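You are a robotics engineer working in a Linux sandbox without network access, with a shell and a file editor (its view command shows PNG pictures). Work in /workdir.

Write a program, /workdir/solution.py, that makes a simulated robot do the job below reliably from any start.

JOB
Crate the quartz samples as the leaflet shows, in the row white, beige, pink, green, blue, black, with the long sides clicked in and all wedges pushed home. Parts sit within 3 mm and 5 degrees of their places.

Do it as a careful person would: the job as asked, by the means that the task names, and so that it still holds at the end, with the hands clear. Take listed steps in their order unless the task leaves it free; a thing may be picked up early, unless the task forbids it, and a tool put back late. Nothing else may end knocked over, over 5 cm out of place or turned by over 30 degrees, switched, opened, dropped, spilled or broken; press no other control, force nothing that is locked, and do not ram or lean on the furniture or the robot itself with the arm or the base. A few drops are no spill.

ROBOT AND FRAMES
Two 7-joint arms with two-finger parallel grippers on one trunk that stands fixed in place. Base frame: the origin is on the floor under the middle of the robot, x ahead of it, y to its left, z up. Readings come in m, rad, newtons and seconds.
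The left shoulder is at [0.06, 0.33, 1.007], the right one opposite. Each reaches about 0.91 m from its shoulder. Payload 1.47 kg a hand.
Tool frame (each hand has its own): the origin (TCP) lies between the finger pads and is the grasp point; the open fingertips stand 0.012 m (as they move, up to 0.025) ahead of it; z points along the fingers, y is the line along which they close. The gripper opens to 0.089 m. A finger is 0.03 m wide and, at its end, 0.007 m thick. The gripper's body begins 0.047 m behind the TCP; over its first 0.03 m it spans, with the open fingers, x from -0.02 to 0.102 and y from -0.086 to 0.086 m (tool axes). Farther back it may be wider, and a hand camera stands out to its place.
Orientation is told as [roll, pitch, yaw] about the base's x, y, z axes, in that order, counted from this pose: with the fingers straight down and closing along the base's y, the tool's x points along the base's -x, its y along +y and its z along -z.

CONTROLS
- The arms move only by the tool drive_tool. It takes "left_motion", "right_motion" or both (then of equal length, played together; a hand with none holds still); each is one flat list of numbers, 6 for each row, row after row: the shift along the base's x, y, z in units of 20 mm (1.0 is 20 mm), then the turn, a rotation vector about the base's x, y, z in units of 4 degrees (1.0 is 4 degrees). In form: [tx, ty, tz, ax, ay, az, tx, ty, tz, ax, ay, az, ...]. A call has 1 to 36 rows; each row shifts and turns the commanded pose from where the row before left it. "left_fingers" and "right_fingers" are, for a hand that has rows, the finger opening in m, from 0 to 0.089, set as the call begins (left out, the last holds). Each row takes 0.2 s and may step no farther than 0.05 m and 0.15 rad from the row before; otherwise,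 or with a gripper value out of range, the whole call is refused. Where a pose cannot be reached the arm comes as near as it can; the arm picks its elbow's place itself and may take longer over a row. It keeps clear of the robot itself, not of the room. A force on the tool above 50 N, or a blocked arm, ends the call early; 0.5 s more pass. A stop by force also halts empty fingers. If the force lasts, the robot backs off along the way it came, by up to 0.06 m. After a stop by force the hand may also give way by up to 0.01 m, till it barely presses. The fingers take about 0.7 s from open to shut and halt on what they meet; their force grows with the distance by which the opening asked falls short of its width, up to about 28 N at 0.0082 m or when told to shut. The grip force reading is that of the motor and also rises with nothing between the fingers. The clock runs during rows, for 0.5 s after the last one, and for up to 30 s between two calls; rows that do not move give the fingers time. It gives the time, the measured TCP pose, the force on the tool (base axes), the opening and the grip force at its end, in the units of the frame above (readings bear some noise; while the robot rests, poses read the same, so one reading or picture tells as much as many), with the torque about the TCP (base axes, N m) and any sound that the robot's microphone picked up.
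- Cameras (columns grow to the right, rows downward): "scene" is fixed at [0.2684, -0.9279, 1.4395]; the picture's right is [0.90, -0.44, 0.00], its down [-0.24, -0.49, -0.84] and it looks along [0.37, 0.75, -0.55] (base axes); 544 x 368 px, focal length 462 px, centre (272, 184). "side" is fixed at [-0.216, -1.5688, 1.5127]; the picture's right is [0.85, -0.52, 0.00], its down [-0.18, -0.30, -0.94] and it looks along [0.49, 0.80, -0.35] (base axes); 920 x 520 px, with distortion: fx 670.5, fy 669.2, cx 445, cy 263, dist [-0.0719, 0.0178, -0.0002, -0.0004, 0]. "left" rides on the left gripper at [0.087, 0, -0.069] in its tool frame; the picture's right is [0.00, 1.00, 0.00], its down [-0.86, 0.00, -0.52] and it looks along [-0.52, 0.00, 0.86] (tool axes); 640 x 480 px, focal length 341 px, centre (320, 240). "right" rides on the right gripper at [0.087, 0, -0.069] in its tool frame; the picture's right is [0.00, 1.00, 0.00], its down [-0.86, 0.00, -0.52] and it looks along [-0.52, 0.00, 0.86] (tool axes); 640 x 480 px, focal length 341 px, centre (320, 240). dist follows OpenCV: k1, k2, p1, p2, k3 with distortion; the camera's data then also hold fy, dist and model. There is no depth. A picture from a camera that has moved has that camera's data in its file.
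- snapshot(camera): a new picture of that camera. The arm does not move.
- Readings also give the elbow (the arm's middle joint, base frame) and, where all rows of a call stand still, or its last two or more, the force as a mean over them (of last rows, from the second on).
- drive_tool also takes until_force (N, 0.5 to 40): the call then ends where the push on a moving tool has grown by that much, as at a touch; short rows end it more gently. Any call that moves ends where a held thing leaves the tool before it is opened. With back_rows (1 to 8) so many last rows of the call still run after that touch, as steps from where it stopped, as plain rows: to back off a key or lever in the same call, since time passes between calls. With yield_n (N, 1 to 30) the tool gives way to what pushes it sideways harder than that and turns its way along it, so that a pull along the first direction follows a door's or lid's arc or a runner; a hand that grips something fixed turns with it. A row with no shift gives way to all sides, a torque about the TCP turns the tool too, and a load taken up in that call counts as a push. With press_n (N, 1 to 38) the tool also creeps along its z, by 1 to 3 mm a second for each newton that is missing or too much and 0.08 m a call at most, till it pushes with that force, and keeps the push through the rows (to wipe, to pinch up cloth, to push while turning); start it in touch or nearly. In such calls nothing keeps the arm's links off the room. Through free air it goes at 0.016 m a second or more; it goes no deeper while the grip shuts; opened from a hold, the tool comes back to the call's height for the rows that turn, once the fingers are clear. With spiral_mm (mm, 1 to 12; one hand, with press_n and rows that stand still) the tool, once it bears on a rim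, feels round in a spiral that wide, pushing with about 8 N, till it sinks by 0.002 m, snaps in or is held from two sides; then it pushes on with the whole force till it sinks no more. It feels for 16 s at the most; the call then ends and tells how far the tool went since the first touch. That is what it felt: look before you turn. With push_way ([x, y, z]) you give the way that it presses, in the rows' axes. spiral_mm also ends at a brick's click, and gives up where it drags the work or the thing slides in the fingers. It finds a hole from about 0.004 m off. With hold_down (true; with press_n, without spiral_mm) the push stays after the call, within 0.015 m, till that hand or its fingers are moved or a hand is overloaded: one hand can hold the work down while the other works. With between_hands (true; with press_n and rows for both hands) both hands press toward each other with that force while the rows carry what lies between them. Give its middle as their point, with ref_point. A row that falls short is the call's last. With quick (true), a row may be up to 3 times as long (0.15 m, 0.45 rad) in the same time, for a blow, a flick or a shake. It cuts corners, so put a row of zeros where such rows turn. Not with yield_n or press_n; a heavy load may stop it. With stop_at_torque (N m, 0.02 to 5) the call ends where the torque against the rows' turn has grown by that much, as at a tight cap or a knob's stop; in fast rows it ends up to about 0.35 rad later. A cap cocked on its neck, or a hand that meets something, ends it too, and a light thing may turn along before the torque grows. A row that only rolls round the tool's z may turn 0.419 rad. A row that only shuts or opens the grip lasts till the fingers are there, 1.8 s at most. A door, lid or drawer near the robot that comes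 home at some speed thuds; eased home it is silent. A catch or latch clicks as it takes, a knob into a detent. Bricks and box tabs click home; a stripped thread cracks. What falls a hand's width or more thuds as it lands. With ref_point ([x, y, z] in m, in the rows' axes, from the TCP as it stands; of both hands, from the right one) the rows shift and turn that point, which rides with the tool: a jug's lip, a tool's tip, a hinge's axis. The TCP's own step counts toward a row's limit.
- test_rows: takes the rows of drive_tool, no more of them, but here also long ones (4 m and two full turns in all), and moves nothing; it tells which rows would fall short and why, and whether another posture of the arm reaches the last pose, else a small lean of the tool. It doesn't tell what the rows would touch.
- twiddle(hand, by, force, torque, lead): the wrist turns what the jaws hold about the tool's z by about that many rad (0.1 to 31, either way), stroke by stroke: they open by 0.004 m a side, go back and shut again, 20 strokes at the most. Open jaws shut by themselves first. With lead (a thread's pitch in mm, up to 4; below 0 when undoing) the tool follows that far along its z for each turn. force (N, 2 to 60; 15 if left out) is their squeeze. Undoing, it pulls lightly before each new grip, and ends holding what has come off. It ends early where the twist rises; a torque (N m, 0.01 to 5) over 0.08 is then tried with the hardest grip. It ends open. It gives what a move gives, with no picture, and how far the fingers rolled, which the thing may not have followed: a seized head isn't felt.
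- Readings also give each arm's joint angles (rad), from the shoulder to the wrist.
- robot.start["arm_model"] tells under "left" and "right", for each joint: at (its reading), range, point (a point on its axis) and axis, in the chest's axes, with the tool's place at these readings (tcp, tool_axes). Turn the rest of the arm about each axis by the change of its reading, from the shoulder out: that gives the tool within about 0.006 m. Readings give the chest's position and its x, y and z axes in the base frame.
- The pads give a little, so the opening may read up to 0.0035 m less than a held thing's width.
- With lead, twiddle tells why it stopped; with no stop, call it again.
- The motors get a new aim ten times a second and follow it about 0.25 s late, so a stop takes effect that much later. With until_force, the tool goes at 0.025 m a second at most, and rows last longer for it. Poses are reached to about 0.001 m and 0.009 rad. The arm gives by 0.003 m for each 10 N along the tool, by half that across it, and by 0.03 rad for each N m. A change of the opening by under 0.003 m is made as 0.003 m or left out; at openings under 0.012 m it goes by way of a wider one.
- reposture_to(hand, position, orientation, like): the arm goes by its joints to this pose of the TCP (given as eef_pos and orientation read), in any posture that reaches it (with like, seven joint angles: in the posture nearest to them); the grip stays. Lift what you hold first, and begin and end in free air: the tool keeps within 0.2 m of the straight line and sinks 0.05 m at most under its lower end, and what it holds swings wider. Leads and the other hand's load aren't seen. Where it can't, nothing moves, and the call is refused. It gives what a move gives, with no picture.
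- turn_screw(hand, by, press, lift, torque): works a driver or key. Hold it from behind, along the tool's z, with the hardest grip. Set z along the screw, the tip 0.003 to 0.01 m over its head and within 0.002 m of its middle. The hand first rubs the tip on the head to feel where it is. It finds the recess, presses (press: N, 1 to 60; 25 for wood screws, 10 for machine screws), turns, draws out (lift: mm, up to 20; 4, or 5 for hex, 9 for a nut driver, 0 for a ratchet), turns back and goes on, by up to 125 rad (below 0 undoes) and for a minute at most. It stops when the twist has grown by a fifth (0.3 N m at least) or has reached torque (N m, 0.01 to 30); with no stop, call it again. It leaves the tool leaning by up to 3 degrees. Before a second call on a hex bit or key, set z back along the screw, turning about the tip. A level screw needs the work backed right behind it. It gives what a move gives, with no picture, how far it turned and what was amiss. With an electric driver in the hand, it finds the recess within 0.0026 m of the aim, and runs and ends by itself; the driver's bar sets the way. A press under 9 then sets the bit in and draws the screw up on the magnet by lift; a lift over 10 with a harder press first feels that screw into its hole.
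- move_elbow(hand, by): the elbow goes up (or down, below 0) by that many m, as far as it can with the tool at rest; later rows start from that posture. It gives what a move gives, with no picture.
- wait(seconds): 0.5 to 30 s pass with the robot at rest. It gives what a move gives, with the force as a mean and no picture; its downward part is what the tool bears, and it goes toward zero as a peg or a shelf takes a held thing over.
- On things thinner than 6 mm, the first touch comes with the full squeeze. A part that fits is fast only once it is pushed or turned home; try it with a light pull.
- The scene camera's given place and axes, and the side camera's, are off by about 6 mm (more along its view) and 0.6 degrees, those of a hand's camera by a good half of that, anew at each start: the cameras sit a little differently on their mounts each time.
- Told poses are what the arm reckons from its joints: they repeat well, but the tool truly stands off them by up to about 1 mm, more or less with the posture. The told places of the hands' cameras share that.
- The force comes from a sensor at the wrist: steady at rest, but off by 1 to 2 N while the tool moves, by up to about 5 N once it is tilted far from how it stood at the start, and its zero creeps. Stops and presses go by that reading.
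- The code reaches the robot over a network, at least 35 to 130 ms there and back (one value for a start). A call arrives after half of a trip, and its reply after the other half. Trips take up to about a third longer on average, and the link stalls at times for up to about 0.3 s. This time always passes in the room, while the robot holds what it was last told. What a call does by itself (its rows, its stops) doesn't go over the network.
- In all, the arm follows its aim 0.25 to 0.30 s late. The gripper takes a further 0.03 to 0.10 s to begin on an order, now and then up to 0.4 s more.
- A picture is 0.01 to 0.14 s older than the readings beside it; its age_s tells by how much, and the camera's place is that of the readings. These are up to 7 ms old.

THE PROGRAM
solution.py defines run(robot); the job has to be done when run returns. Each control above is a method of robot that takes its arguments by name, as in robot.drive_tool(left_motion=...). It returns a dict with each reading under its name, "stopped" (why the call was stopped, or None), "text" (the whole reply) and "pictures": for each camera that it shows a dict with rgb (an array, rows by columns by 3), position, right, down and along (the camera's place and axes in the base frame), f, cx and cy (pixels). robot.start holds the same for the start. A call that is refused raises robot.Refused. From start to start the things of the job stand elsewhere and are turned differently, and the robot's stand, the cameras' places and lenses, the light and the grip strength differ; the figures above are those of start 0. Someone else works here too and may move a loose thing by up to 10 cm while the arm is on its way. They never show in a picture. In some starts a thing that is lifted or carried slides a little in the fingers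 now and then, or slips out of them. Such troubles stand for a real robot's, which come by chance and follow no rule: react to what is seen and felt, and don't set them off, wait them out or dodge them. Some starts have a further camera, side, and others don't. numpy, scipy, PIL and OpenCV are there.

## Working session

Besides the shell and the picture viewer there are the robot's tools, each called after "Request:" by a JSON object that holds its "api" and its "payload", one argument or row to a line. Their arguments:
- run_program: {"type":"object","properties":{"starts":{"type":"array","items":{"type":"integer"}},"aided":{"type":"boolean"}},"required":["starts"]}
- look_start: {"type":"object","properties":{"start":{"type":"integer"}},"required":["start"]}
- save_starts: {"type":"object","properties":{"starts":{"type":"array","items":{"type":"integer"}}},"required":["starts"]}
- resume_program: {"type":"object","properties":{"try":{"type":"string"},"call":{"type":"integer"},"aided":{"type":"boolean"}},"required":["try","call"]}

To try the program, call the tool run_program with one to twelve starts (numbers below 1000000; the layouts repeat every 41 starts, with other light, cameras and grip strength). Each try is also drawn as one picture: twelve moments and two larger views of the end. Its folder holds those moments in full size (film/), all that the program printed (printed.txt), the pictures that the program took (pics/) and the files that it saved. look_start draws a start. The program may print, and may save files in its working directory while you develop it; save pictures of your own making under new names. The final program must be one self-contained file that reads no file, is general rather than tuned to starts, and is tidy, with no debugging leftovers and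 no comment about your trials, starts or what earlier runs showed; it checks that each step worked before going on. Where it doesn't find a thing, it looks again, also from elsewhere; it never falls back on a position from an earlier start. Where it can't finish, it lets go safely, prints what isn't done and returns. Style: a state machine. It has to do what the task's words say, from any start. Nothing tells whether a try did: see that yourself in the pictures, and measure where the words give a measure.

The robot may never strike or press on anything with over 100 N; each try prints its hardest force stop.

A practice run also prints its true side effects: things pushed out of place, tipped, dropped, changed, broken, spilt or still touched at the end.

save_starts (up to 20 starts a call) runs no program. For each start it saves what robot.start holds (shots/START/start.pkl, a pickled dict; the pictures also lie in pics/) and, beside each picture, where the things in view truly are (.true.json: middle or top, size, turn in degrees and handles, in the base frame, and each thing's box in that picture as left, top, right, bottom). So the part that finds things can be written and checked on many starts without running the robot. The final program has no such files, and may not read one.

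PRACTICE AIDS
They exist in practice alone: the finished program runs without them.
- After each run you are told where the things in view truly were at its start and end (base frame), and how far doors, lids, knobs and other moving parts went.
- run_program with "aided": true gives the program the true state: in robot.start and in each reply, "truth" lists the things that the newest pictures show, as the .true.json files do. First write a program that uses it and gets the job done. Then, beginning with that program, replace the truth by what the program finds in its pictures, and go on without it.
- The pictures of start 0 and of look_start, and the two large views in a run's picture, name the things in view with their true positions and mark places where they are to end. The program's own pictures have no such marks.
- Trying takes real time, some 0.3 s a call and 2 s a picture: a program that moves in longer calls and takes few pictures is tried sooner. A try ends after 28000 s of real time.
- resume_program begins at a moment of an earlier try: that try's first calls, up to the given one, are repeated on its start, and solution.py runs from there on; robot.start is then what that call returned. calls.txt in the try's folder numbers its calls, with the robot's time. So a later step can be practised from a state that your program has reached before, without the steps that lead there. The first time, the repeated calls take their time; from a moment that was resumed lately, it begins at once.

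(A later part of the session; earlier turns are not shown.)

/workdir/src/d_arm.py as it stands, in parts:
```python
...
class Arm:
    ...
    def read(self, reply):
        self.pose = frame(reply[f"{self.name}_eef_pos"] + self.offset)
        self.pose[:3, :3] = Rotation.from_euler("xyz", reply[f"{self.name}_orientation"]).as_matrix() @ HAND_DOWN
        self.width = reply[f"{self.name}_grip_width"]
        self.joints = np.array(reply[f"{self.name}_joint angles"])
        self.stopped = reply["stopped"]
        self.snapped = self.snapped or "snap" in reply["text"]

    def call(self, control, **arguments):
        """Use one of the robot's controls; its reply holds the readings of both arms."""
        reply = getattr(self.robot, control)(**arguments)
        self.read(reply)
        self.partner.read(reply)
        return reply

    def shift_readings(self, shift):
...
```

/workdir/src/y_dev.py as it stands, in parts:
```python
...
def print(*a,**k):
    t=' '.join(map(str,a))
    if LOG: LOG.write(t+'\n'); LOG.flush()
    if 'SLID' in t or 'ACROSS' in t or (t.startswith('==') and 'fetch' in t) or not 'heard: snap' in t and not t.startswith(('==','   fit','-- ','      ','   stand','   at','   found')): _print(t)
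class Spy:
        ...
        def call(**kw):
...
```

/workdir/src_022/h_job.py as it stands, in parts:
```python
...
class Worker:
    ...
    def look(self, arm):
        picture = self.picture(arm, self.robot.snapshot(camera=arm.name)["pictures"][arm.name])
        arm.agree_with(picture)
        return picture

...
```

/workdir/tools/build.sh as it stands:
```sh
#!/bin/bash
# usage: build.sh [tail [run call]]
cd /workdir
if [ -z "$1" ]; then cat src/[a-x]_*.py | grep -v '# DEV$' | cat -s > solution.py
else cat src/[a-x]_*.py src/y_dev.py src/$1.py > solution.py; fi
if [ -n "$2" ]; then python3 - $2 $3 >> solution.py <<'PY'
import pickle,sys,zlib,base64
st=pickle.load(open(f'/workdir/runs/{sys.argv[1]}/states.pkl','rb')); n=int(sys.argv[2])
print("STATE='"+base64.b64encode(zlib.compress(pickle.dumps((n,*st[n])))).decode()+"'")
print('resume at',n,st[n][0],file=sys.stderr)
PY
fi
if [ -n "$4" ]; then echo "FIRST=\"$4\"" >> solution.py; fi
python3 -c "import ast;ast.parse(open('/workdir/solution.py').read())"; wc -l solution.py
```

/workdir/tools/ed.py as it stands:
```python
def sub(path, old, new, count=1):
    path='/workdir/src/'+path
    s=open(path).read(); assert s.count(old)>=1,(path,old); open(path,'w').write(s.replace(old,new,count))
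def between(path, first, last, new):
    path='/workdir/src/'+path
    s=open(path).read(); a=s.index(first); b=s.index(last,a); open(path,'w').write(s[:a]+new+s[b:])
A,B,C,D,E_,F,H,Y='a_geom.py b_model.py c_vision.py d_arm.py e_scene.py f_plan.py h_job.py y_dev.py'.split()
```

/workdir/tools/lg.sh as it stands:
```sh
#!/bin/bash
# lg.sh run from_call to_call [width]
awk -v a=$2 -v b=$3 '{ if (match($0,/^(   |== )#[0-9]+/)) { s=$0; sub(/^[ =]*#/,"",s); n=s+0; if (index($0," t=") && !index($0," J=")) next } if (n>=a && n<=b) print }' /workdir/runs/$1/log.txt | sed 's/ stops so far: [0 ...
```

Request:
{"api": "run_program", "payload": {
  "starts": [40,53,79,55,63,71]
}}

```text
start 40: the program crashed; ended at 15 s after 4 calls; force stops 0; side effects: none; picture: runs/023_start40/film.png
truly, at the start (base frame, m): notched comb middle [0.4, 0.02, 0.766], turned -90.0 degrees; short crate end middle [0.462, 0.33, 0.798], turned 0.0 degrees; padded batten middle [0.638, 0.265, 0.747], turned 3.0 degrees; notched comb middle [0.444, 0.02, 0.766], turned -90.0 degrees; short crate end middle [0.638, 0.33, 0.798], turned 0.0 degrees; padded batten middle [0.61, 0.23, 0.747], turned 0.0 degrees; white quartz sample middle [0.575, -0.195, 0.786], turned -90.0 degrees; beige quartz sample middle [0.425, -0.195, 0.786], turned -90.0 degrees; pink quartz sample middle [0.675, -0.195, 0.786], turned -90.0 degrees; green quartz sample middle [0.475, -0.195, 0.786], turned -90.0 degrees; blue quartz sample middle [0.625, -0.195, 0.786], turned -90.0 degrees; black quartz sample middle [0.525, -0.195, 0.786], turned -90.0 degrees; slotted crate lid middle [0.575, -0.429, 0.753], turned 84.0 degrees; red crate wedge middle [0.45, 0.168, 0.75], turned 180.0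 degrees; red crate wedge middle [0.431, 0.235, 0.75], turned -116.0 degrees; red crate wedge middle [0.536, 0.193, 0.75], turned 85.0 degrees
truly, at the end (base frame, m): notched comb middle [0.4, 0.02, 0.766], turned -90.0 degrees; short crate end middle [0.462, 0.33, 0.798], turned 0.0 degrees; padded batten middle [0.638, 0.265, 0.747], turned 3.0 degrees; notched comb middle [0.444, 0.02, 0.766], turned -90.0 degrees; short crate end middle [0.638, 0.33, 0.798], turned 0.0 degrees; padded batten middle [0.61, 0.23, 0.747], turned 0.0 degrees; white quartz sample middle [0.575, -0.195, 0.786], turned -90.0 degrees; beige quartz sample middle [0.425, -0.195, 0.786], turned -90.0 degrees; pink quartz sample middle [0.675, -0.195, 0.786], turned -90.0 degrees; green quartz sample middle [0.475, -0.195, 0.786], turned -90.0 degrees; blue quartz sample middle [0.625, -0.195, 0.786], turned -90.0 degrees; black quartz sample middle [0.525, -0.195, 0.786], turned -90.0 degrees; slotted crate lid middle [0.575, -0.429, 0.753], turned 84.0 degrees; red crate wedge middle [0.45, 0.168, 0.75], turned 180.0 degrees; red crate wedge middle [0.431, 0.235, 0.75], turned -116.0 degrees; red crate wedge middle [0.536, 0.193, 0.75], turned 85.0 degrees
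real 10.56946325302124
Traceback (most recent call last):
  File "solution.py", line 2121, in run
    dev_run(robot,globals().get('STATE'),first=globals().get('FIRST'))
    ~~~~~~~^^^^^^^^^^^^^^^^^^^^^^^^^^^^^^^^^^^^^^^^^^^^^^^^^^^^^^^^^^^
  File "solution.py", line 2118, in dev_run
    try: job.run(st)
         ~~~~~~~^^^^
  File "solution.py", line 1641, in run
    state = state()
  File "solution.py", line 2099, in g
    return f()
  File "solution.py", line 1673, in calibrate
    pictures = self.look_at(scene.at(0, 0, 0), (0.23, 0.29), 5, arm)
  File "solution.py", line 1564, in look_at
    pictures.append(self.look(arm))
                    ~~~~~~~~~^^^^^
  File "solution.py", line 1500, in look
    picture = self.picture(arm, arm.call("snapshot", camera=arm.name)["pictures"][arm.name])
                                ~~~~~~~~^^^^^^^^^^^^^^^^^^^^^^^^^^^^^
  File "solution.py", line 773, in call
    self.read(reply)
    ~~~~~~~~~^^^^^^^
  File "solution.py", line 763, in read
    self.pose = frame(reply[f"{self.name}_eef_pos"] + self.offset)
                      ~~~~~^^^^^^^^^^^^^^^^^^^^^^^^
KeyError: 'left_eef_pos'

start 53: the program crashed; ended at 14 s after 4 calls; force stops 0; side effects: none; picture: runs/023_start53/film.png
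truly, at the start (base frame, m): notched comb middle [0.45, -0.03, 0.766], turned -90.0 degrees; short crate end middle [0.512, 0.28, 0.798], turned 0.0 degrees; padded batten middle [0.651, 0.236, 0.747], turned 0.0 degrees; notched comb middle [0.494, -0.03, 0.766], turned -90.0 degrees; short crate end middle [0.688, 0.28, 0.798], turned 0.0 degrees; padded batten middle [0.844, 0.078, 0.747], turned -66.0 degrees; white quartz sample middle [0.625, -0.245, 0.786], turned -90.0 degrees; beige quartz sample middle [0.475, -0.245, 0.786], turned -90.0 degrees; pink quartz sample middle [0.725, -0.245, 0.786], turned -90.0 degrees; green quartz sample middle [0.525, -0.245, 0.786], turned -90.0 degrees; blue quartz sample middle [0.675, -0.245, 0.786], turned -90.0 degrees; black quartz sample middle [0.575, -0.245, 0.786], turned -90.0 degrees; slotted crate lid middle [0.643, -0.427, 0.753], turned -166.0 degrees; red crate wedge middle [0.443, 0.171, 0.75], turned -2.0 degrees; red crate wedge middle [0.672, 0.406, 0.75], turned -85.0 degrees; red crate wedge middle [0.649, 0.148, 0.75], turned 83.0 degrees
truly, at the end (base frame, m): notched comb middle [0.45, -0.03, 0.766], turned -90.0 degrees; short crate end middle [0.512, 0.28, 0.798], turned 0.0 degrees; padded batten middle [0.651, 0.236, 0.747], turned 0.0 degrees; notched comb middle [0.494, -0.03, 0.766], turned -90.0 degrees; short crate end middle [0.688, 0.28, 0.798], turned 0.0 degrees; padded batten middle [0.844, 0.078, 0.747], turned -66.0 degrees; white quartz sample middle [0.625, -0.245, 0.786], turned -90.0 degrees; beige quartz sample middle [0.475, -0.245, 0.786], turned -90.0 degrees; pink quartz sample middle [0.725, -0.245, 0.786], turned -90.0 degrees; green quartz sample middle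 [0.525, -0.245, 0.786], turned -90.0 degrees; blue quartz sample middle [0.675, -0.245, 0.786], turned -90.0 degrees; black quartz sample middle [0.575, -0.245, 0.786], turned -90.0 degrees; slotted crate lid middle [0.643, -0.427, 0.753], turned -166.0 degrees; red crate wedge middle [0.443, 0.171, 0.75], turned -2.0 degrees; red crate wedge middle [0.672, 0.406, 0.75], turned -85.0 degrees; red crate wedge middle [0.649, 0.148, 0.75], turned 83.0 degrees
real 10.52074122428894
Traceback (most recent call last):
  File "solution.py", line 2121, in run
    dev_run(robot,globals().get('STATE'),first=globals().get('FIRST'))
    ~~~~~~~^^^^^^^^^^^^^^^^^^^^^^^^^^^^^^^^^^^^^^^^^^^^^^^^^^^^^^^^^^^
  File "solution.py", line 2118, in dev_run
    try: job.run(st)
         ~~~~~~~^^^^
  File "solution.py", line 1641, in run
    state = state()
  File "solution.py", line 2099, in g
    return f()
  File "solution.py", line 1673, in calibrate
    pictures = self.look_at(scene.at(0, 0, 0), (0.23, 0.29), 5, arm)
  File "solution.py", line 1564, in look_at
    pictures.append(self.look(arm))
                    ~~~~~~~~~^^^^^
  File "solution.py", line 1500, in look
    picture = self.picture(arm, arm.call("snapshot", camera=arm.name)["pictures"][arm.name])
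                                ~~~~~~~~^^^^^^^^^^^^^^^^^^^^^^^^^^^^^
  File "solution.py", line 773, in call
    self.read(reply)
    ~~~~~~~~~^^^^^^^
  File "solution.py", line 763, in read
    self.pose = frame(reply[f"{self.name}_eef_pos"] + self.offset)
                      ~~~~~^^^^^^^^^^^^^^^^^^^^^^^^
KeyError: 'left_eef_pos'

start 79: the program crashed; ended at 14 s after 4 calls; force stops 0; side effects: none; picture: runs/023_start79/film.png
truly, at the start (base frame, m): notched comb middle [0.5, -0.03, 0.766], turned -90.0 degrees; short crate end middle [0.562, 0.28, 0.798], turned 0.0 degrees; padded batten middle [0.778, 0.239, 0.747], turned 2.0 degrees; notched comb middle [0.544, -0.03, 0.766], turned -90.0 degrees; short crate end middle [0.738, 0.28, 0.798], turned 0.0 degrees; padded batten middle [0.849, 0.175, 0.747], turned 15.0 degrees; white quartz sample middle [0.675, -0.245, 0.786], turned -90.0 degrees; beige quartz sample middle [0.525, -0.245, 0.786], turned -90.0 degrees; pink quartz sample middle [0.775, -0.245, 0.786], turned -90.0 degrees; green quartz sample middle [0.575, -0.245, 0.786], turned -90.0 degrees; blue quartz sample middle [0.725, -0.245, 0.786], turned -90.0 degrees; black quartz sample middle [0.625, -0.245, 0.786], turned -90.0 degrees; slotted crate lid middle [0.624, -0.481, 0.753], turned 163.0 degrees; red crate wedge middle [0.86, 0.015, 0.75], turned -39.0 degrees; red crate wedge middle [0.502, 0.158, 0.75], turned -51.0 degrees; red crate wedge middle [0.526, 0.222, 0.75], turned -42.0 degrees
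truly, at the end (base frame, m): notched comb middle [0.5, -0.03, 0.766], turned -90.0 degrees; short crate end middle [0.562, 0.28, 0.798], turned 0.0 degrees; padded batten middle [0.778, 0.239, 0.747], turned 2.0 degrees; notched comb middle [0.544, -0.03, 0.766], turned -90.0 degrees; short crate end middle [0.738, 0.28, 0.798], turned 0.0 degrees; padded batten middle [0.849, 0.175, 0.747], turned 15.0 degrees; white quartz sample middle [0.675, -0.245, 0.786], turned -90.0 degrees; beige quartz sample middle [0.525, -0.245, 0.786], turned -90.0 degrees; pink quartz sample middle [0.775, -0.245, 0.786], turned -90.0 degrees; green quartz sample middle [0.575, -0.245, 0.786], turned -90.0 degrees; blue quartz sample middle [0.725, -0.245, 0.786], turned -90.0 degrees; black quartz sample middle [0.625, -0.245, 0.786], turned -90.0 degrees; slotted crate lid middle [0.624, -0.481, 0.753], turned 163.0 degrees; red crate wedge middle [0.86, 0.015, 0.75], turned -39.0 degrees; red crate wedge middle [0.502, 0.158, 0.75], turned -51.0 degrees; red crate wedge middle [0.526, 0.222, 0.75], turned -42.0 degrees
real 11.01815152168274
Traceback (most recent call last):
  File "solution.py", line 2121, in run
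    dev_run(robot,globals().get('STATE'),first=globals().get('FIRST'))
    ~~~~~~~^^^^^^^^^^^^^^^^^^^^^^^^^^^^^^^^^^^^^^^^^^^^^^^^^^^^^^^^^^^
  File "solution.py", line 2118, in dev_run
    try: job.run(st)
         ~~~~~~~^^^^
  File "solution.py", line 1641, in run
    state = state()
  File "solution.py", line 2099, in g
    return f()
  File "solution.py", line 1673, in calibrate
    pictures = self.look_at(scene.at(0, 0, 0), (0.23, 0.29), 5, arm)
  File "solution.py", line 1564, in look_at
    pictures.append(self.look(arm))
                    ~~~~~~~~~^^^^^
  File "solution.py", line 1500, in look
    picture = self.picture(arm, arm.call("snapshot", camera=arm.name)["pictures"][arm.name])
                                ~~~~~~~~^^^^^^^^^^^^^^^^^^^^^^^^^^^^^
  File "solution.py", line 773, in call
    self.read(reply)
    ~~~~~~~~~^^^^^^^
  File "solution.py", line 763, in read
    self.pose = frame(reply[f"{self.name}_eef_pos"] + self.offset)
                      ~~~~~^^^^^^^^^^^^^^^^^^^^^^^^
KeyError: 'left_eef_pos'

start 55: the program crashed; ended at 14 s after 4 calls; force stops 0; side effects: none; picture: runs/023_start55/film.png
truly, at the start (base frame, m): notched comb middle [0.5, -0.08, 0.766], turned -90.0 degrees; short crate end middle [0.562, 0.23, 0.798], turned 0.0 degrees; padded batten middle [0.664, 0.394, 0.747], turned 165.0 degrees; notched comb middle [0.544, -0.08, 0.766], turned -90.0 degrees; short crate end middle [0.738, 0.23, 0.798], turned 0.0 degrees; padded batten middle [0.797, 0.024, 0.747], turned -89.0 degrees; white quartz sample middle [0.675, -0.295, 0.786], turned -90.0 degrees; beige quartz sample middle [0.525, -0.295, 0.786], turned -90.0 degrees; pink quartz sample middle [0.775, -0.295, 0.786], turned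 -90.0 degrees; green quartz sample middle [0.575, -0.295, 0.786], turned -90.0 degrees; blue quartz sample middle [0.725, -0.295, 0.786], turned -90.0 degrees; black quartz sample middle [0.625, -0.295, 0.786], turned -90.0 degrees; slotted crate lid middle [0.633, -0.535, 0.753], turned -124.0 degrees; red crate wedge middle [0.514, 0.091, 0.75], turned 39.0 degrees; red crate wedge middle [0.693, 0.161, 0.75], turned -111.0 degrees; red crate wedge middle [0.61, 0.1, 0.75], turned 22.0 degrees
truly, at the end (base frame, m): notched comb middle [0.5, -0.08, 0.766], turned -90.0 degrees; short crate end middle [0.562, 0.23, 0.798], turned 0.0 degrees; padded batten middle [0.664, 0.394, 0.747], turned 165.0 degrees; notched comb middle [0.544, -0.08, 0.766], turned -90.0 degrees; short crate end middle [0.738, 0.23, 0.798], turned 0.0 degrees; padded batten middle [0.797, 0.024, 0.747], turned -89.0 degrees; white quartz sample middle [0.675, -0.295, 0.786], turned -90.0 degrees; beige quartz sample middle [0.525, -0.295, 0.786], turned -90.0 degrees; pink quartz sample middle [0.775, -0.295, 0.786], turned -90.0 degrees; green quartz sample middle [0.575, -0.295, 0.786], turned -90.0 degrees; blue quartz sample middle [0.725, -0.295, 0.786], turned -90.0 degrees; black quartz sample middle [0.625, -0.295, 0.786], turned -90.0 degrees; slotted crate lid middle [0.633, -0.535, 0.753], turned -124.0 degrees; red crate wedge middle [0.514, 0.091, 0.75], turned 39.0 degrees; red crate wedge middle [0.693, 0.161, 0.75], turned -111.0 degrees; red crate wedge middle [0.61, 0.1, 0.75], turned 22.0 degrees
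real 10.038508415222168
Traceback (most recent call last):
  File "solution.py", line 2121, in run
    dev_run(robot,globals().get('STATE'),first=globals().get('FIRST'))
    ~~~~~~~^^^^^^^^^^^^^^^^^^^^^^^^^^^^^^^^^^^^^^^^^^^^^^^^^^^^^^^^^^^
  File "solution.py", line 2118, in dev_run
    try: job.run(st)
         ~~~~~~~^^^^
  File "solution.py", line 1641, in run
    state = state()
  File "solution.py", line 2099, in g
    return f()
  File "solution.py", line 1673, in calibrate
    pictures = self.look_at(scene.at(0, 0, 0), (0.23, 0.29), 5, arm)
  File "solution.py", line 1564, in look_at
    pictures.append(self.look(arm))
                    ~~~~~~~~~^^^^^
  File "solution.py", line 1500, in look
    picture = self.picture(arm, arm.call("snapshot", camera=arm.name)["pictures"][arm.name])
                                ~~~~~~~~^^^^^^^^^^^^^^^^^^^^^^^^^^^^^
  File "solution.py", line 773, in call
    self.read(reply)
    ~~~~~~~~~^^^^^^^
  File "solution.py", line 763, in read
    self.pose = frame(reply[f"{self.name}_eef_pos"] + self.offset)
                      ~~~~~^^^^^^^^^^^^^^^^^^^^^^^^
KeyError: 'left_eef_pos'

start 63: the program crashed; ended at 15 s after 4 calls; force stops 0; side effects: none; picture: runs/023_start63/film.png
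truly, at the start (base frame, m): notched comb middle [0.35, 0.02, 0.766], turned -90.0 degrees; short crate end middle [0.412, 0.33, 0.798], turned 0.0 degrees; padded batten middle [0.618, 0.184, 0.747], turned 0.0 degrees; notched comb middle [0.394, 0.02, 0.766], turned -90.0 degrees; short crate end middle [0.588, 0.33, 0.798], turned 0.0 degrees; padded batten middle [0.547, 0.252, 0.747], turned -4.0 degrees; white quartz sample middle [0.525, -0.195, 0.786], turned -90.0 degrees; beige quartz sample middle [0.375, -0.195, 0.786], turned -90.0 degrees; pink quartz sample middle [0.625, -0.195, 0.786], turned -90.0 degrees; green quartz sample middle [0.425, -0.195, 0.786], turned -90.0 degrees; blue quartz sample middle [0.575, -0.195, 0.786], turned -90.0 degrees; black quartz sample middle [0.475, -0.195, 0.786], turned -90.0 degrees; slotted crate lid middle [0.501, -0.435, 0.753], turned -31.0 degrees; red crate wedge middle [0.359, 0.187, 0.75], turned 136.0 degrees; red crate wedge middle [0.429, 0.515, 0.75], turned 137.0 degrees; red crate wedge middle [0.386, -0.121, 0.75], turned 86.0 degrees
truly, at the end (base frame, m): notched comb middle [0.35, 0.02, 0.766], turned -90.0 degrees; short crate end middle [0.412, 0.33, 0.798], turned 0.0 degrees; padded batten middle [0.618, 0.184, 0.747], turned 0.0 degrees; notched comb middle [0.394, 0.02, 0.766], turned -90.0 degrees; short crate end middle [0.588, 0.33, 0.798], turned 0.0 degrees; padded batten middle [0.547, 0.252, 0.747], turned -4.0 degrees; white quartz sample middle [0.525, -0.195, 0.786], turned -90.0 degrees; beige quartz sample middle [0.375, -0.195, 0.786], turned -90.0 degrees; pink quartz sample middle [0.625, -0.195, 0.786], turned -90.0 degrees; green quartz sample middle [0.425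, -0.195, 0.786], turned -90.0 degrees; blue quartz sample middle [0.575, -0.195, 0.786], turned -90.0 degrees; black quartz sample middle [0.475, -0.195, 0.786], turned -90.0 degrees; slotted crate lid middle [0.501, -0.435, 0.753], turned -31.0 degrees; red crate wedge middle [0.359, 0.187, 0.75], turned 136.0 degrees; red crate wedge middle [0.429, 0.515, 0.75], turned 137.0 degrees; red crate wedge middle [0.386, -0.121, 0.75], turned 86.0 degrees
real 11.023020267486572
Traceback (most recent call last):
  File "solution.py", line 2121, in run
    dev_run(robot,globals().get('STATE'),first=globals().get('FIRST'))
    ~~~~~~~^^^^^^^^^^^^^^^^^^^^^^^^^^^^^^^^^^^^^^^^^^^^^^^^^^^^^^^^^^^
  File "solution.py", line 2118, in dev_run
    try: job.run(st)
         ~~~~~~~^^^^
  File "solution.py", line 1641, in run
    state = state()
  File "solution.py", line 2099, in g
    return f()
  File "solution.py", line 1673, in calibrate
    pictures = self.look_at(scene.at(0, 0, 0), (0.23, 0.29), 5, arm)
  File "solution.py", line 1564, in look_at
    pictures.append(self.look(arm))
                    ~~~~~~~~~^^^^^
  File "solution.py", line 1500, in look
    picture = self.picture(arm, arm.call("snapshot", camera=arm.name)["pictures"][arm.name])
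                                ~~~~~~~~^^^^^^^^^^^^^^^^^^^^^^^^^^^^^
  File "solution.py", line 773, in call
    self.read(reply)
    ~~~~~~~~~^^^^^^^
  File "solution.py", line 763, in read
    self.pose = frame(reply[f"{self.name}_eef_pos"] + self.offset)
                      ~~~~~^^^^^^^^^^^^^^^^^^^^^^^^
KeyError: 'left_eef_pos'

start 71: the program crashed; ended at 14 s after 4 calls; force stops 0; side effects: none; picture: runs/023_start71/film.png
truly, at the start (base frame, m): notched comb middle [0.5, 0.02, 0.766], turned -90.0 degrees; short crate end middle [0.562, 0.33, 0.798], turned 0.0 degrees; padded batten middle [0.69, 0.524, 0.747], turned -144.0 degrees; notched comb middle [0.544, 0.02, 0.766], turned -90.0 degrees; short crate end middle [0.738, 0.33, 0.798], turned 0.0 degrees; padded batten middle [0.636, 0.206, 0.747], turned -11.0 degrees; white quartz sample middle [0.675, -0.195, 0.786], turned -90.0 degrees; beige quartz sample middle [0.525, -0.195, 0.786], turned -90.0 degrees; pink quartz sample middle [0.775, -0.195, 0.786], turned -90.0 degrees; green quartz sample middle [0.575, -0.195, 0.786], turned -90.0 degrees; blue quartz sample middle [0.725, -0.195, 0.786], turned -90.0 degrees; black quartz sample middle [0.625, -0.195, 0.786], turned -90.0 degrees; slotted crate lid middle [0.638, -0.433, 0.753], turned -10.0 degrees; red crate wedge middle [0.487, 0.268, 0.75], turned -170.0 degrees; red crate wedge middle [0.595, 0.28, 0.75], turned 159.0 degrees; red crate wedge middle [0.474, 0.178, 0.75], turned -29.0 degrees
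truly, at the end (base frame, m): notched comb middle [0.5, 0.02, 0.766], turned -90.0 degrees; short crate end middle [0.562, 0.33, 0.798], turned 0.0 degrees; padded batten middle [0.69, 0.524, 0.747], turned -144.0 degrees; notched comb middle [0.544, 0.02, 0.766], turned -90.0 degrees; short crate end middle [0.738, 0.33, 0.798], turned 0.0 degrees; padded batten middle [0.636, 0.206, 0.747], turned -11.0 degrees; white quartz sample middle [0.675, -0.195, 0.786], turned -90.0 degrees; beige quartz sample middle [0.525, -0.195, 0.786], turned -90.0 degrees; pink quartz sample middle [0.775, -0.195, 0.786], turned -90.0 degrees; green quartz sample middle [0.575, -0.195, 0.786], turned -90.0 degrees; blue quartz sample middle [0.725, -0.195, 0.786], turned -90.0 degrees; black quartz sample middle [0.625, -0.195, 0.786], turned -90.0 degrees; slotted crate lid middle [0.638, -0.433, 0.753], turned -10.0 degrees; red crate wedge middle [0.487, 0.268, 0.75], turned -170.0 degrees; red crate wedge middle [0.595, 0.28, 0.75], turned 159.0 degrees; red crate wedge middle [0.474, 0.178, 0.75], turned -29.0 degrees
real 10.579182863235474
Traceback (most recent call last):
  File "solution.py", line 2121, in run
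    dev_run(robot,globals().get('STATE'),first=globals().get('FIRST'))
    ~~~~~~~^^^^^^^^^^^^^^^^^^^^^^^^^^^^^^^^^^^^^^^^^^^^^^^^^^^^^^^^^^^
  File "solution.py", line 2118, in dev_run
    try: job.run(st)
         ~~~~~~~^^^^
  File "solution.py", line 1641, in run
    state = state()
  File "solution.py", line 2099, in g
    return f()
  File "solution.py", line 1673, in calibrate
    pictures = self.look_at(scene.at(0, 0, 0), (0.23, 0.29), 5, arm)
  File "solution.py", line 1564, in look_at
    pictures.append(self.look(arm))
                    ~~~~~~~~~^^^^^
  File "solution.py", line 1500, in look
    picture = self.picture(arm, arm.call("snapshot", camera=arm.name)["pictures"][arm.name])
                                ~~~~~~~~^^^^^^^^^^^^^^^^^^^^^^^^^^^^^
  File "solution.py", line 773, in call
    self.read(reply)
    ~~~~~~~~~^^^^^^^
  File "solution.py", line 763, in read
    self.pose = frame(reply[f"{self.name}_eef_pos"] + self.offset)
                      ~~~~~^^^^^^^^^^^^^^^^^^^^^^^^
KeyError: 'left_eef_pos'
```

```bash
cd /workdir; python3 - <<'EOF'
exec(open('/workdir/tools/ed.py').read())
sub(H,'arm.call("snapshot", camera=arm.name)["pictures"]','self.robot.snapshot(camera=arm.name)["pictures"]')
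sub(D,'"""Use one of the robot\'s controls; its reply holds the readings of both arms."""','"""Make a move; its reply holds the readings of both arms."""')
sub(D,'''        self.partner.read(reply)
        return reply
''','''        self.partner.read(reply)
''')
EOF
tools/build.sh z_run
```

```text
2121 solution.py
```

Request:
{"api": "run_program", "payload": {
  "starts": [40]
}}

```text
start 40: the program ran to its end; ended at 446 s after 208 calls; force stops 0; side effects: none; picture: runs/024_start40/film.png
truly, at the start (base frame, m): notched comb middle [0.4, 0.02, 0.766], turned -90.0 degrees; short crate end middle [0.462, 0.33, 0.798], turned 0.0 degrees; padded batten middle [0.638, 0.265, 0.747], turned 3.0 degrees; notched comb middle [0.444, 0.02, 0.766], turned -90.0 degrees; short crate end middle [0.638, 0.33, 0.798], turned 0.0 degrees; padded batten middle [0.61, 0.23, 0.747], turned 0.0 degrees; white quartz sample middle [0.575, -0.195, 0.786], turned -90.0 degrees; beige quartz sample middle [0.425, -0.195, 0.786], turned -90.0 degrees; pink quartz sample middle [0.675, -0.195, 0.786], turned -90.0 degrees; green quartz sample middle [0.475, -0.195, 0.786], turned -90.0 degrees; blue quartz sample middle [0.625, -0.195, 0.786], turned -90.0 degrees; black quartz sample middle [0.525, -0.195, 0.786], turned -90.0 degrees; slotted crate lid middle [0.575, -0.429, 0.753], turned 84.0 degrees; red crate wedge middle [0.45, 0.168, 0.75], turned 180.0 degrees; red crate wedge middle [0.431, 0.235, 0.75], turned -116.0 degrees; red crate wedge middle [0.536, 0.193, 0.75], turned 85.0 degrees
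truly, at the end (base frame, m): notched comb middle [0.549, 0.021, 0.785], turned -90.0 degrees; short crate end middle [0.462, 0.33, 0.798], turned 0.0 degrees; padded batten middle [0.638, 0.265, 0.747], turned 3.0 degrees; notched comb middle [0.601, 0.021, 0.785], turned -90.0 degrees; short crate end middle [0.638, 0.33, 0.798], turned 0.0 degrees; padded batten middle [0.61, 0.23, 0.747], turned 0.0 degrees; white quartz sample middle [0.575, 0.103, 0.824], turned 180.0 degrees; beige quartz sample middle [0.577, 0.07, 0.824], turned 0.0 degrees; pink quartz sample middle [0.575, 0.038, 0.824], turned 0.0 degrees; green quartz sample middle [0.574, 0.005, 0.824], turned 0.0 degrees; blue quartz sample middle [0.575, -0.029, 0.824], turned 0.0 degrees; black quartz sample middle [0.572, -0.131, 0.77], turned 0.0 degrees; slotted crate lid middle [0.575, -0.429, 0.753], turned 84.0 degrees; red crate wedge middle [0.45, 0.168, 0.75], turned 180.0 degrees; red crate wedge middle [0.431, 0.235, 0.75], turned -116.0 degrees; red crate wedge middle [0.405, 0.181, 0.75], turned 0.0 degrees
== #40 fetch wedge: left tilt0 lean0 tw0 x-0 z35 open46 cost1.5
Trouble in approach: the wedge isn't seen where it was
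   ^ 44
== #53 fetch wedge: left tilt0 lean0 tw0 x-0 z35 open46 cost1.5
   fit hand 2 0.29 108 slid 0.48 107 [-0.9 -0.1 -6.7  0.5] ACROSS
   SLID 157 green sample
   fit hand 2 0.42 104 slid 0.6 101 [ -0.5   0.2 -14.7  -0.7] ACROSS
   SLID 164 green sample
   fit hand 2 0.52 107 slid 0.72 106 [-0.5 -0.3 -1.7  0.1] ACROSS
   SLID 179 blue sample
   fit hand 2 0.15 107 slid 0.31 103 [ -0.9   0.1 -10.9  -3.4] ACROSS
   SLID 197 black sample
   #200 t=427 r9 force=6 [574.1 -61.  866.6] F=[-0.1, -0.2, 0.1] w=0.0 row 6 : the held thing left the tool
Trouble in lower: the sample has left the fingers
   ^ 200
STOP: lost
Not done: black sample, far long side, near long side, right end, left end, far batten, near batten, lid, far right wedge, far left wedge, near right wedge, near left wedge.
real 435.65960216522217
```

```bash
cd /workdir; tools/lg.sh 024_start40 150 208 170; ls runs/024_start40/pics | tail -8
```

```text
   #150 t=322 r3 fingers=0.0 [ 474.7 -194.4  821.8] F=[0.5, -0.5, 0.2] w=12.0  T=[0.11, -0.05, -0.03] J=[ 35   8 -17 135   4  38 105]
   #151 t=324 r6  [ 474.  -194.3  864.2] F=[0.1, -0.3, -1.9] w=12.0  T=[0.04, 0.01, -0.02] J=[ 35   2 -17 133   1  45 107]
-- carry 151
   #152 t=329 r24  [575.6   4.6 901.4] F=[-0.1, -0.6, -1.9] w=12.0  T=[0.05, -0.01, -0.01] J=[37 31 -5 85  3 64 31]
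   fit crate [-0.1 -0.   0.   0.  -0.  -0. ] share 0.59 n 446 doubt [0.1 0.1 0.2 0.  0.  0.1] crate-station [-0.1 -0.3 -0.2  0.1]
   fit hand 1 0.36 46 slid 0.5 46 [ -1.6  -0.1 -11.2  -0.3] 
   #154 t=335 l24  [514.7  88.1 957.8] F=[-1.6, -2.5, 1.0] w=17.6  T=[0.3, -0.08, 0.33] J=[ 24  -6  -1 139  95  26  52]
   #155 t=336 l2 fingers=0.089 [514.7  88.2 957.8] F=[-1.6, -2.7, 1.0] w=88.8  T=[0.32, -0.08, 0.34] J=[ 24  -6  -1 139  95  26  52]
   #157 t=342 l23  [ 548.4  560.3 1069.2] F=[-0.4, 0.2, -0.4] w=88.8  T=[-0.03, -0.06, -0.01] J=[ -6  11 -23  89   6  79  -6]
   fit crate across [-0.1  0.5 -0.2  0.  -0.   0.1] share 0.63 n 115 doubt [0.3 0.8 0.5 0.  0.  0.2] crate-station [-0.2  0.2 -0.4  0.2]
   fit hand 2 0.29 108 slid 0.48 107 [-0.9 -0.1 -6.7  0.5] ACROSS
   SLID 157 green sample
   fit part [-1.5 -0.1 -6.7  0.   0.5  0. ] share 0.48 n 107 doubt [0.3 0.2 0.2 0.1 0.3 0.2]
-- lower 157
   #158 t=343 r1 force=6 [574.8   5.2 897.4] F=[-0.2, -0.4, -1.8] w=12.0  T=[0.06, -0.02, -0.02] J=[37 32 -5 84  3 65 31]
   #159 t=344 r2  [574.9   4.  891.6] F=[-0.2, -0.4, -1.8] w=12.0  T=[0.05, -0.02, -0.01] J=[37 32 -5 85  3 64 31]
   #160 t=345 r9 force=6 [574.7   4.8 884.7] F=[0.1, -0.4, -1.9] w=12.0 row 6 : FORCE T=[0.05, 0.0, -0.02] J=[37 33 -5 85  3 63 31]
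   at [ 0.1 -0.3 17.9  0.  -0.1 -0. ]
   fit crate [-0.1 -0.  -0.   0.  -0.  -0. ] share 0.58 n 439 doubt [0.1 0.1 0.2 0.  0.  0.1] crate-station [-0.1 -0.3 -0.2  0. ]
   fit hand 1 0.45 47 slid 0.75 47 [  0.2   0.1 -16.9  -0.5] 
   #162 t=351 l23  [514.   89.2 935.3] F=[-1.4, -2.5, 1.4] w=88.8  T=[0.35, -0.03, 0.31] J=[ 22  -4   1 139 100  27  45]
   #164 t=356 l23  [ 548.1  559.8 1069.3] F=[-0.1, 0.4, -0.2] w=88.8  T=[-0.08, -0.03, -0.02] J=[ -7  11 -21  88   6  80  -6]
   fit crate across [-0.2  0.4 -0.2  0.  -0.   0.3] share 0.77 n 96 doubt [0.2 0.8 0.4 0.  0.  0.2] crate-station [-0.3  0.1 -0.4  0.3]
   fit hand 2 0.42 104 slid 0.6 101 [ -0.5   0.2 -14.7  -0.7] ACROSS
   SLID 164 green sample
   fit part [  0.5   0.2 -14.7   0.   -0.7  -0. ] share 0.60 n 101 doubt [0.2 0.1 0.3 0.1 0.2 0.2]
   at [ 0.6 -0.1  3.1  0.  -0.8  0. ]
-- release 164
   #165 t=358 r3 fingers=0.018 [574.7   4.9 884.5] F=[-0.3, -0.5, 0.2] w=17.6  T=[0.07, -0.05, -0.02] J=[37 33 -5 86  4 62 31]
   #166 t=360 r7  [574.8   4.8 944.7] F=[-0.2, -0.2, 0.0] w=17.6  T=[0.02, -0.02, -0.02] J=[36 30 -5 80  3 71 31]
-- check 166
   fit crate [ 0.   0.3 -0.   0.  -0.   0. ] share 0.64 n 481 doubt [0.1 0.1 0.2 0.  0.  0.1] crate-station [-0.1 -0.1 -0.3  0.1]
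   fit part [ 0.8  0.   0.   0.2 -0.3  0.1] share 0.62 n 44 doubt [0.6 0.5 0.8 0.7 0.6 0.3]
-- choose 167
== #167 blue sample: right tilt0 lean0 tw0 x-0 z76 open36 cost0.0
   #168 t=364 r16  [ 625.5 -193.7  881.9] F=[-0.2, -0.2, 0.0] w=17.6  T=[0.03, -0.03, -0.02] J=[ 33  28 -23  96  12  58  95]
   #169 t=365 r2 fingers=0.036 [ 625.5 -193.7  881.9] F=[-0.4, -0.3, 0.0] w=35.6  T=[0.04, -0.05, -0.02] J=[ 33  28 -23  96  12  58  95]
   fit part [-0.1  0.4 -0.4  0.   0.   0. ] share 0.88 n 52 doubt [0.2 0.3 0.4 0.4 0.  0.2]
-- grip 170
   #171 t=366 r3  [ 625.3 -193.2  850.3] F=[-0.3, -0.4, 0.1] w=35.6  T=[0.06, -0.04, -0.01] J=[ 32  30 -22  98  14  54  95]
   #172 t=368 r6 force=4 [ 625.9 -194.   822.1] F=[-0.3, -0.5, 0.1] w=35.6  T=[0.07, -0.04, -0.02] J=[ 32  33 -21  99  15  51  94]
   #173 t=370 r3 fingers=0.0 [ 625.7 -194.   822.4] F=[-0.1, -0.1, 0.2] w=12.0  T=[0.02, -0.05, -0.01] J=[ 32  33 -21  99  15  51  94]
   #174 t=372 r6  [ 625.3 -194.   864.7] F=[-0.2, -0.3, -2.0] w=12.0  T=[0.05, -0.03, -0.02] J=[ 32  29 -22  98  13  56  95]
-- carry 174
   #175 t=377 r22  [576.  -28.2 902.3] F=[-0.2, -0.3, -2.2] w=12.0  T=[0.05, -0.04, -0.01] J=[33 28 -4 90  2 62 29]
   fit crate [ 0.1 -0.2 -0.2  0.  -0.   0. ] share 0.66 n 325 doubt [0.1 0.1 0.2 0.  0.  0.1] crate-station [-0.  -0.3 -0.4  0.1]
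   fit hand 1 0.59 46 slid 0.81 46 [-0.4 -0.3 -1.9  0.1] 
   #177 t=382 l22  [518.4  59.1 958.1] F=[-1.3, -2.5, 1.1] w=88.8  T=[0.31, -0.05, 0.3] J=[ 22  -3   5 136  95  26  52]
   #179 t=387 l22  [ 548.2  561.4 1069.3] F=[-0.6, 0.2, -0.3] w=88.8  T=[-0.03, -0.09, -0.01] J=[ -8  11 -20  88   5  79  -6]
   fit crate across [-0.3  0.2 -0.1  0.  -0.   0.1] share 0.75 n 52 doubt [0.6 0.8 0.5 0.  0.  0.4] crate-station [-0.3 -0.1 -0.5  0.2]
   fit hand 2 0.52 107 slid 0.72 106 [-0.5 -0.3 -1.7  0.1] ACROSS
   SLID 179 blue sample
   fit part [-0.7 -0.3 -1.7 -0.   0.1  0. ] share 0.72 n 106 doubt [0.1 0.1 0.1 0.1 0.1 0.2]
-- lower 179
   #180 t=388 r3 force=6 [574.9 -29.1 892.7] F=[-0.2, -0.6, -2.2] w=12.0  T=[0.07, -0.04, -0.01] J=[35 28 -6 91  4 61 28]
   #181 t=390 r2  [574.4 -28.1 886.7] F=[-0.4, -0.3, -1.9] w=12.0  T=[0.04, -0.05, -0.01] J=[36 29 -6 91  3 61 28]
   #182 t=392 r9 force=6 [575.2 -28.9 862.8] F=[-0.3, -0.5, -1.8] w=12.0 row 9 : FORCE T=[0.03, -0.07, -0.01] J=[35 30 -6 93  4 57 28]
   at [-0.2 -0.1  0.8 -0.1 -0.1 -0.2]
   at [-0.2 -0.1  0.8 -0.1 -0.1 -0.2]
-- release 182
   #183 t=394 r3 fingers=0.018 [575.3 -28.9 862.7] F=[-0.4, -0.3, -0.1] w=17.6  T=[0.05, -0.06, 0.0] J=[35 30 -6 93  4 57 28]
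   #184 t=396 r7  [575.5 -29.2 922.7] F=[-0.3, -0.3, 0.0] w=17.6  T=[0.04, -0.06, -0.02] J=[35 27 -6 88  3 65 28]
-- check 184
   fit crate [-0.2  0.3  0.4  0.  -0.   0. ] share 0.67 n 339 doubt [0.1 0.1 0.3 0.  0.  0.1] crate-station [-0.2  0.  -0.1  0.1]
   fit part [ 0.1  0.3 -0.2  0.  -0.3 -0.1] share 0.73 n 52 doubt [0.4 0.4 0.5 0.5 0.3 0.3]
-- choose 185
== #185 black sample: right tilt0 lean0 tw0 x-0 z76 open36 cost0.0
   #186 t=400 r16  [ 525.3 -194.2  881.8] F=[-0.3, -0.2, 0.0] w=17.6  T=[0.03, -0.04, -0.01] J=[ 37  10 -21 121   4  50 103]
   #187 t=401 r2 fingers=0.036 [ 525.3 -194.1  881.8] F=[-0.2, -0.2, -0.2] w=35.6  T=[0.03, -0.03, -0.02] J=[ 37  10 -21 121   4  50 103]
   fit part [ 0.1  0.3 -0.4 -0.1  0.   0.1] share 0.66 n 52 doubt [0.2 0.3 0.5 0.4 0.  0.3]
-- grip 188
   #189 t=402 r4  [ 525.1 -193.8  851.5] F=[-0.4, -0.3, 0.5] w=35.6  T=[0.05, -0.06, -0.01] J=[ 36  12 -21 123   6  46 102]
   #190 t=404 r6 force=4 [ 525.1 -193.5  821.3] F=[-0.4, -0.1, 0.1] w=35.6  T=[0.02, -0.05, -0.01] J=[ 36  16 -20 124   8  41 100]
   #191 t=406 r3 fingers=0.0 [ 525.1 -193.5  821.4] F=[-0.2, 0.0, -0.1] w=12.0  T=[0.01, -0.1, 0.01] J=[ 36  16 -20 124   8  41 100]
   #192 t=407 r6  [ 524.9 -193.4  863.4] F=[-0.3, -0.2, -2.3] w=12.0  T=[0.03, -0.05, -0.02] J=[ 36  11 -21 122   5  47 102]
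-- carry 192
   #193 t=412 r21  [575.2 -61.8 902. ] F=[-0.2, -0.1, -2.1] w=12.0  T=[0.03, -0.03, -0.01] J=[34 24 -8 96  4 60 25]
   fit crate [-0.3 -0.3  0.2  0.  -0.  -0. ] share 0.46 n 178 doubt [0.1 0.1 0.3 0.  0.  0.1] crate-station [-0.5 -0.2  0.2  0.1]
   fit hand 1 0.03 46 slid 0.26 34 [ -1.3   0.1 -15.3  -5.6] 
   #195 t=418 l22  [522.6  27.2 960.2] F=[-1.5, -2.2, 1.4] w=88.8  T=[0.32, -0.06, 0.28] J=[ 21   0   8 132  94  25  54]
   #197 t=423 l22  [ 548.1  560.  1069.4] F=[-0.4, -0.3, -0.1] w=88.8  T=[0.02, -0.08, -0.01] J=[ -9  10 -19  88   5  79  -5]
   fit crate across [ 0.1  0.5 -0.2  0.  -0.  -0.1] share 0.97 n 11 doubt [0.8 1.  0.6 0.  0.  0.4] crate-station [-0.4  0.2  0.  -0. ]
   fit hand 2 0.15 107 slid 0.31 103 [ -0.9   0.1 -10.9  -3.4] ACROSS
   SLID 197 black sample
   fit part [  3.7   0.1 -10.8   0.   -3.4  -0. ] share 0.31 n 103 doubt [0.3 0.3 0.3 0.1 0.3 0.2]
-- lower 197
   #198 t=424 r3 force=6 [574.3 -61.5 891.2] F=[-0.5, -0.7, -1.8] w=11.5  T=[0.0, -0.08, -0.02] J=[34 25 -8 96  4 59 25]
   #199 t=425 r2  [574.9 -61.  885.2] F=[-0.4, -0.8, -1.2] w=11.5  T=[-0.02, -0.07, -0.04] J=[34 25 -8 97  4 58 25]
   #200 t=427 r9 force=6 [574.1 -61.  866.6] F=[-0.1, -0.2, 0.1] w=0.0 row 6 : the held thing left the tool T=[0.03, -0.01, -0.01] J=[34 27 -7 98  4 55 25]
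Trouble in lower: the sample has left the fingers
   ^ 200
-- recover 200
   #201 t=428 r4  [573.9 -60.9 906.4] F=[-0.5, -0.3, -0.6] w=0.0  T=[0.05, -0.07, -0.02] J=[34 24 -8 96  4 60 25]
-- search 201
   #202 t=433 r22  [ 607.1 -175.2  984.1] F=[-0.3, 0.3, -0.3] w=0.0  T=[-0.03, -0.03, -0.02] J=[ 24  26 -22  82  30  84 114]
   #203 t=435 r2 fingers=0.089 [ 607.1 -175.1  984.1] F=[-0.5, 0.5, -0.3] w=88.8  T=[-0.05, -0.06, -0.03] J=[ 24  26 -22  82  30  84 114]
   #205 t=441 r27  [504.6 -98.  939.3] F=[-0.2, -0.1, -0.1] w=88.8  T=[0.01, -0.04, -0.01] J=[ 34  -6  -6 137  -1  24   1]
   #207 t=446 r22  [505.8  48.7 980.9] F=[-0.3, -0.6, 0.2] w=88.8  T=[0.1, -0.04, 0.02] J=[ 46  29   4  77 -22  84 -82]
   fit crate [ 0.4  0.2  0.1 -0.  -0.   0.1] share 0.63 n 735 doubt [0.1 0.1 0.1 0.  0.  0. ] crate-station [-0.1 -0.   0.2  0.1]
   stand sample 0.19 124
   stand sample 0.18 140
   stand sample 0.26 156
   stand sample 0.23 168
   stand sample 0.15 193
   stand sample 0.14 214
-- choose 208
-- search 208
STOP: lost
Not done: black sample, far long side, near long side, right end, left end, far batten, near batten, lid, far right wedge, far left wedge, near right wedge, near left wed
real 435.65960216522217
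230_left.json
230_left.png
239_right.json
239_right.png
241_right.json
241_right.png
243_right.json
243_right.png
```

View /workdir/runs/024_start40/ov_197.jpg

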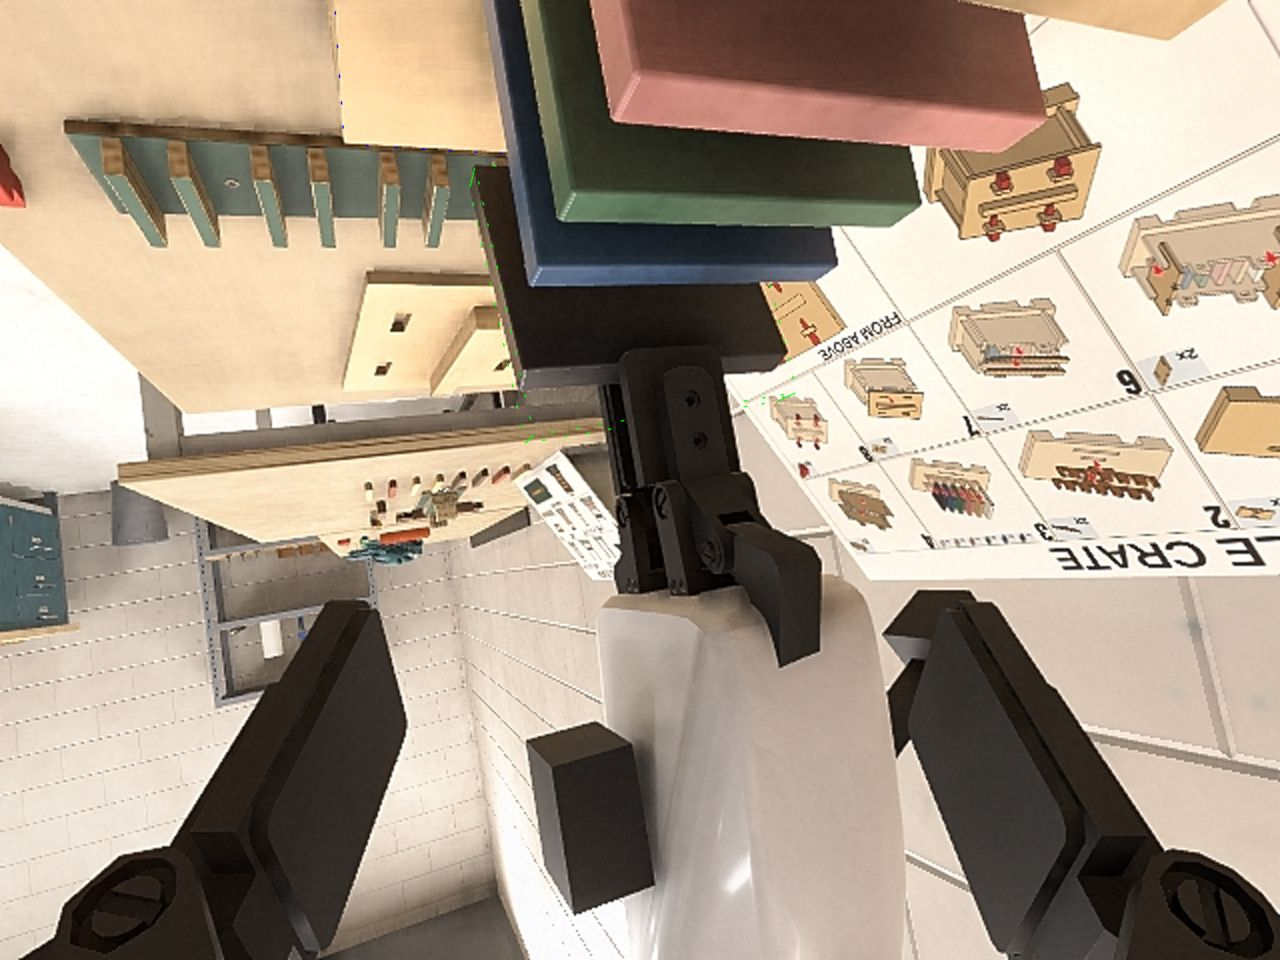

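```bash
cd /workdir; python3 -c "
import cv2,numpy as np
a=[cv2.imread(f'runs/024_start40/pics/{n}_right.png') for n in (239,241,243)]
cv2.imwrite('/tmp/m.jpg',np.vstack([np.hstack(a[:2]),np.hstack([a[2],a[2]*0])]))
print(cv2.__version__, hasattr(cv2,'createLineSegmentDetector')); cv2.createLineSegmentDetector().detect(a[0][...,0])"
```

```text
4.12.0 True
```

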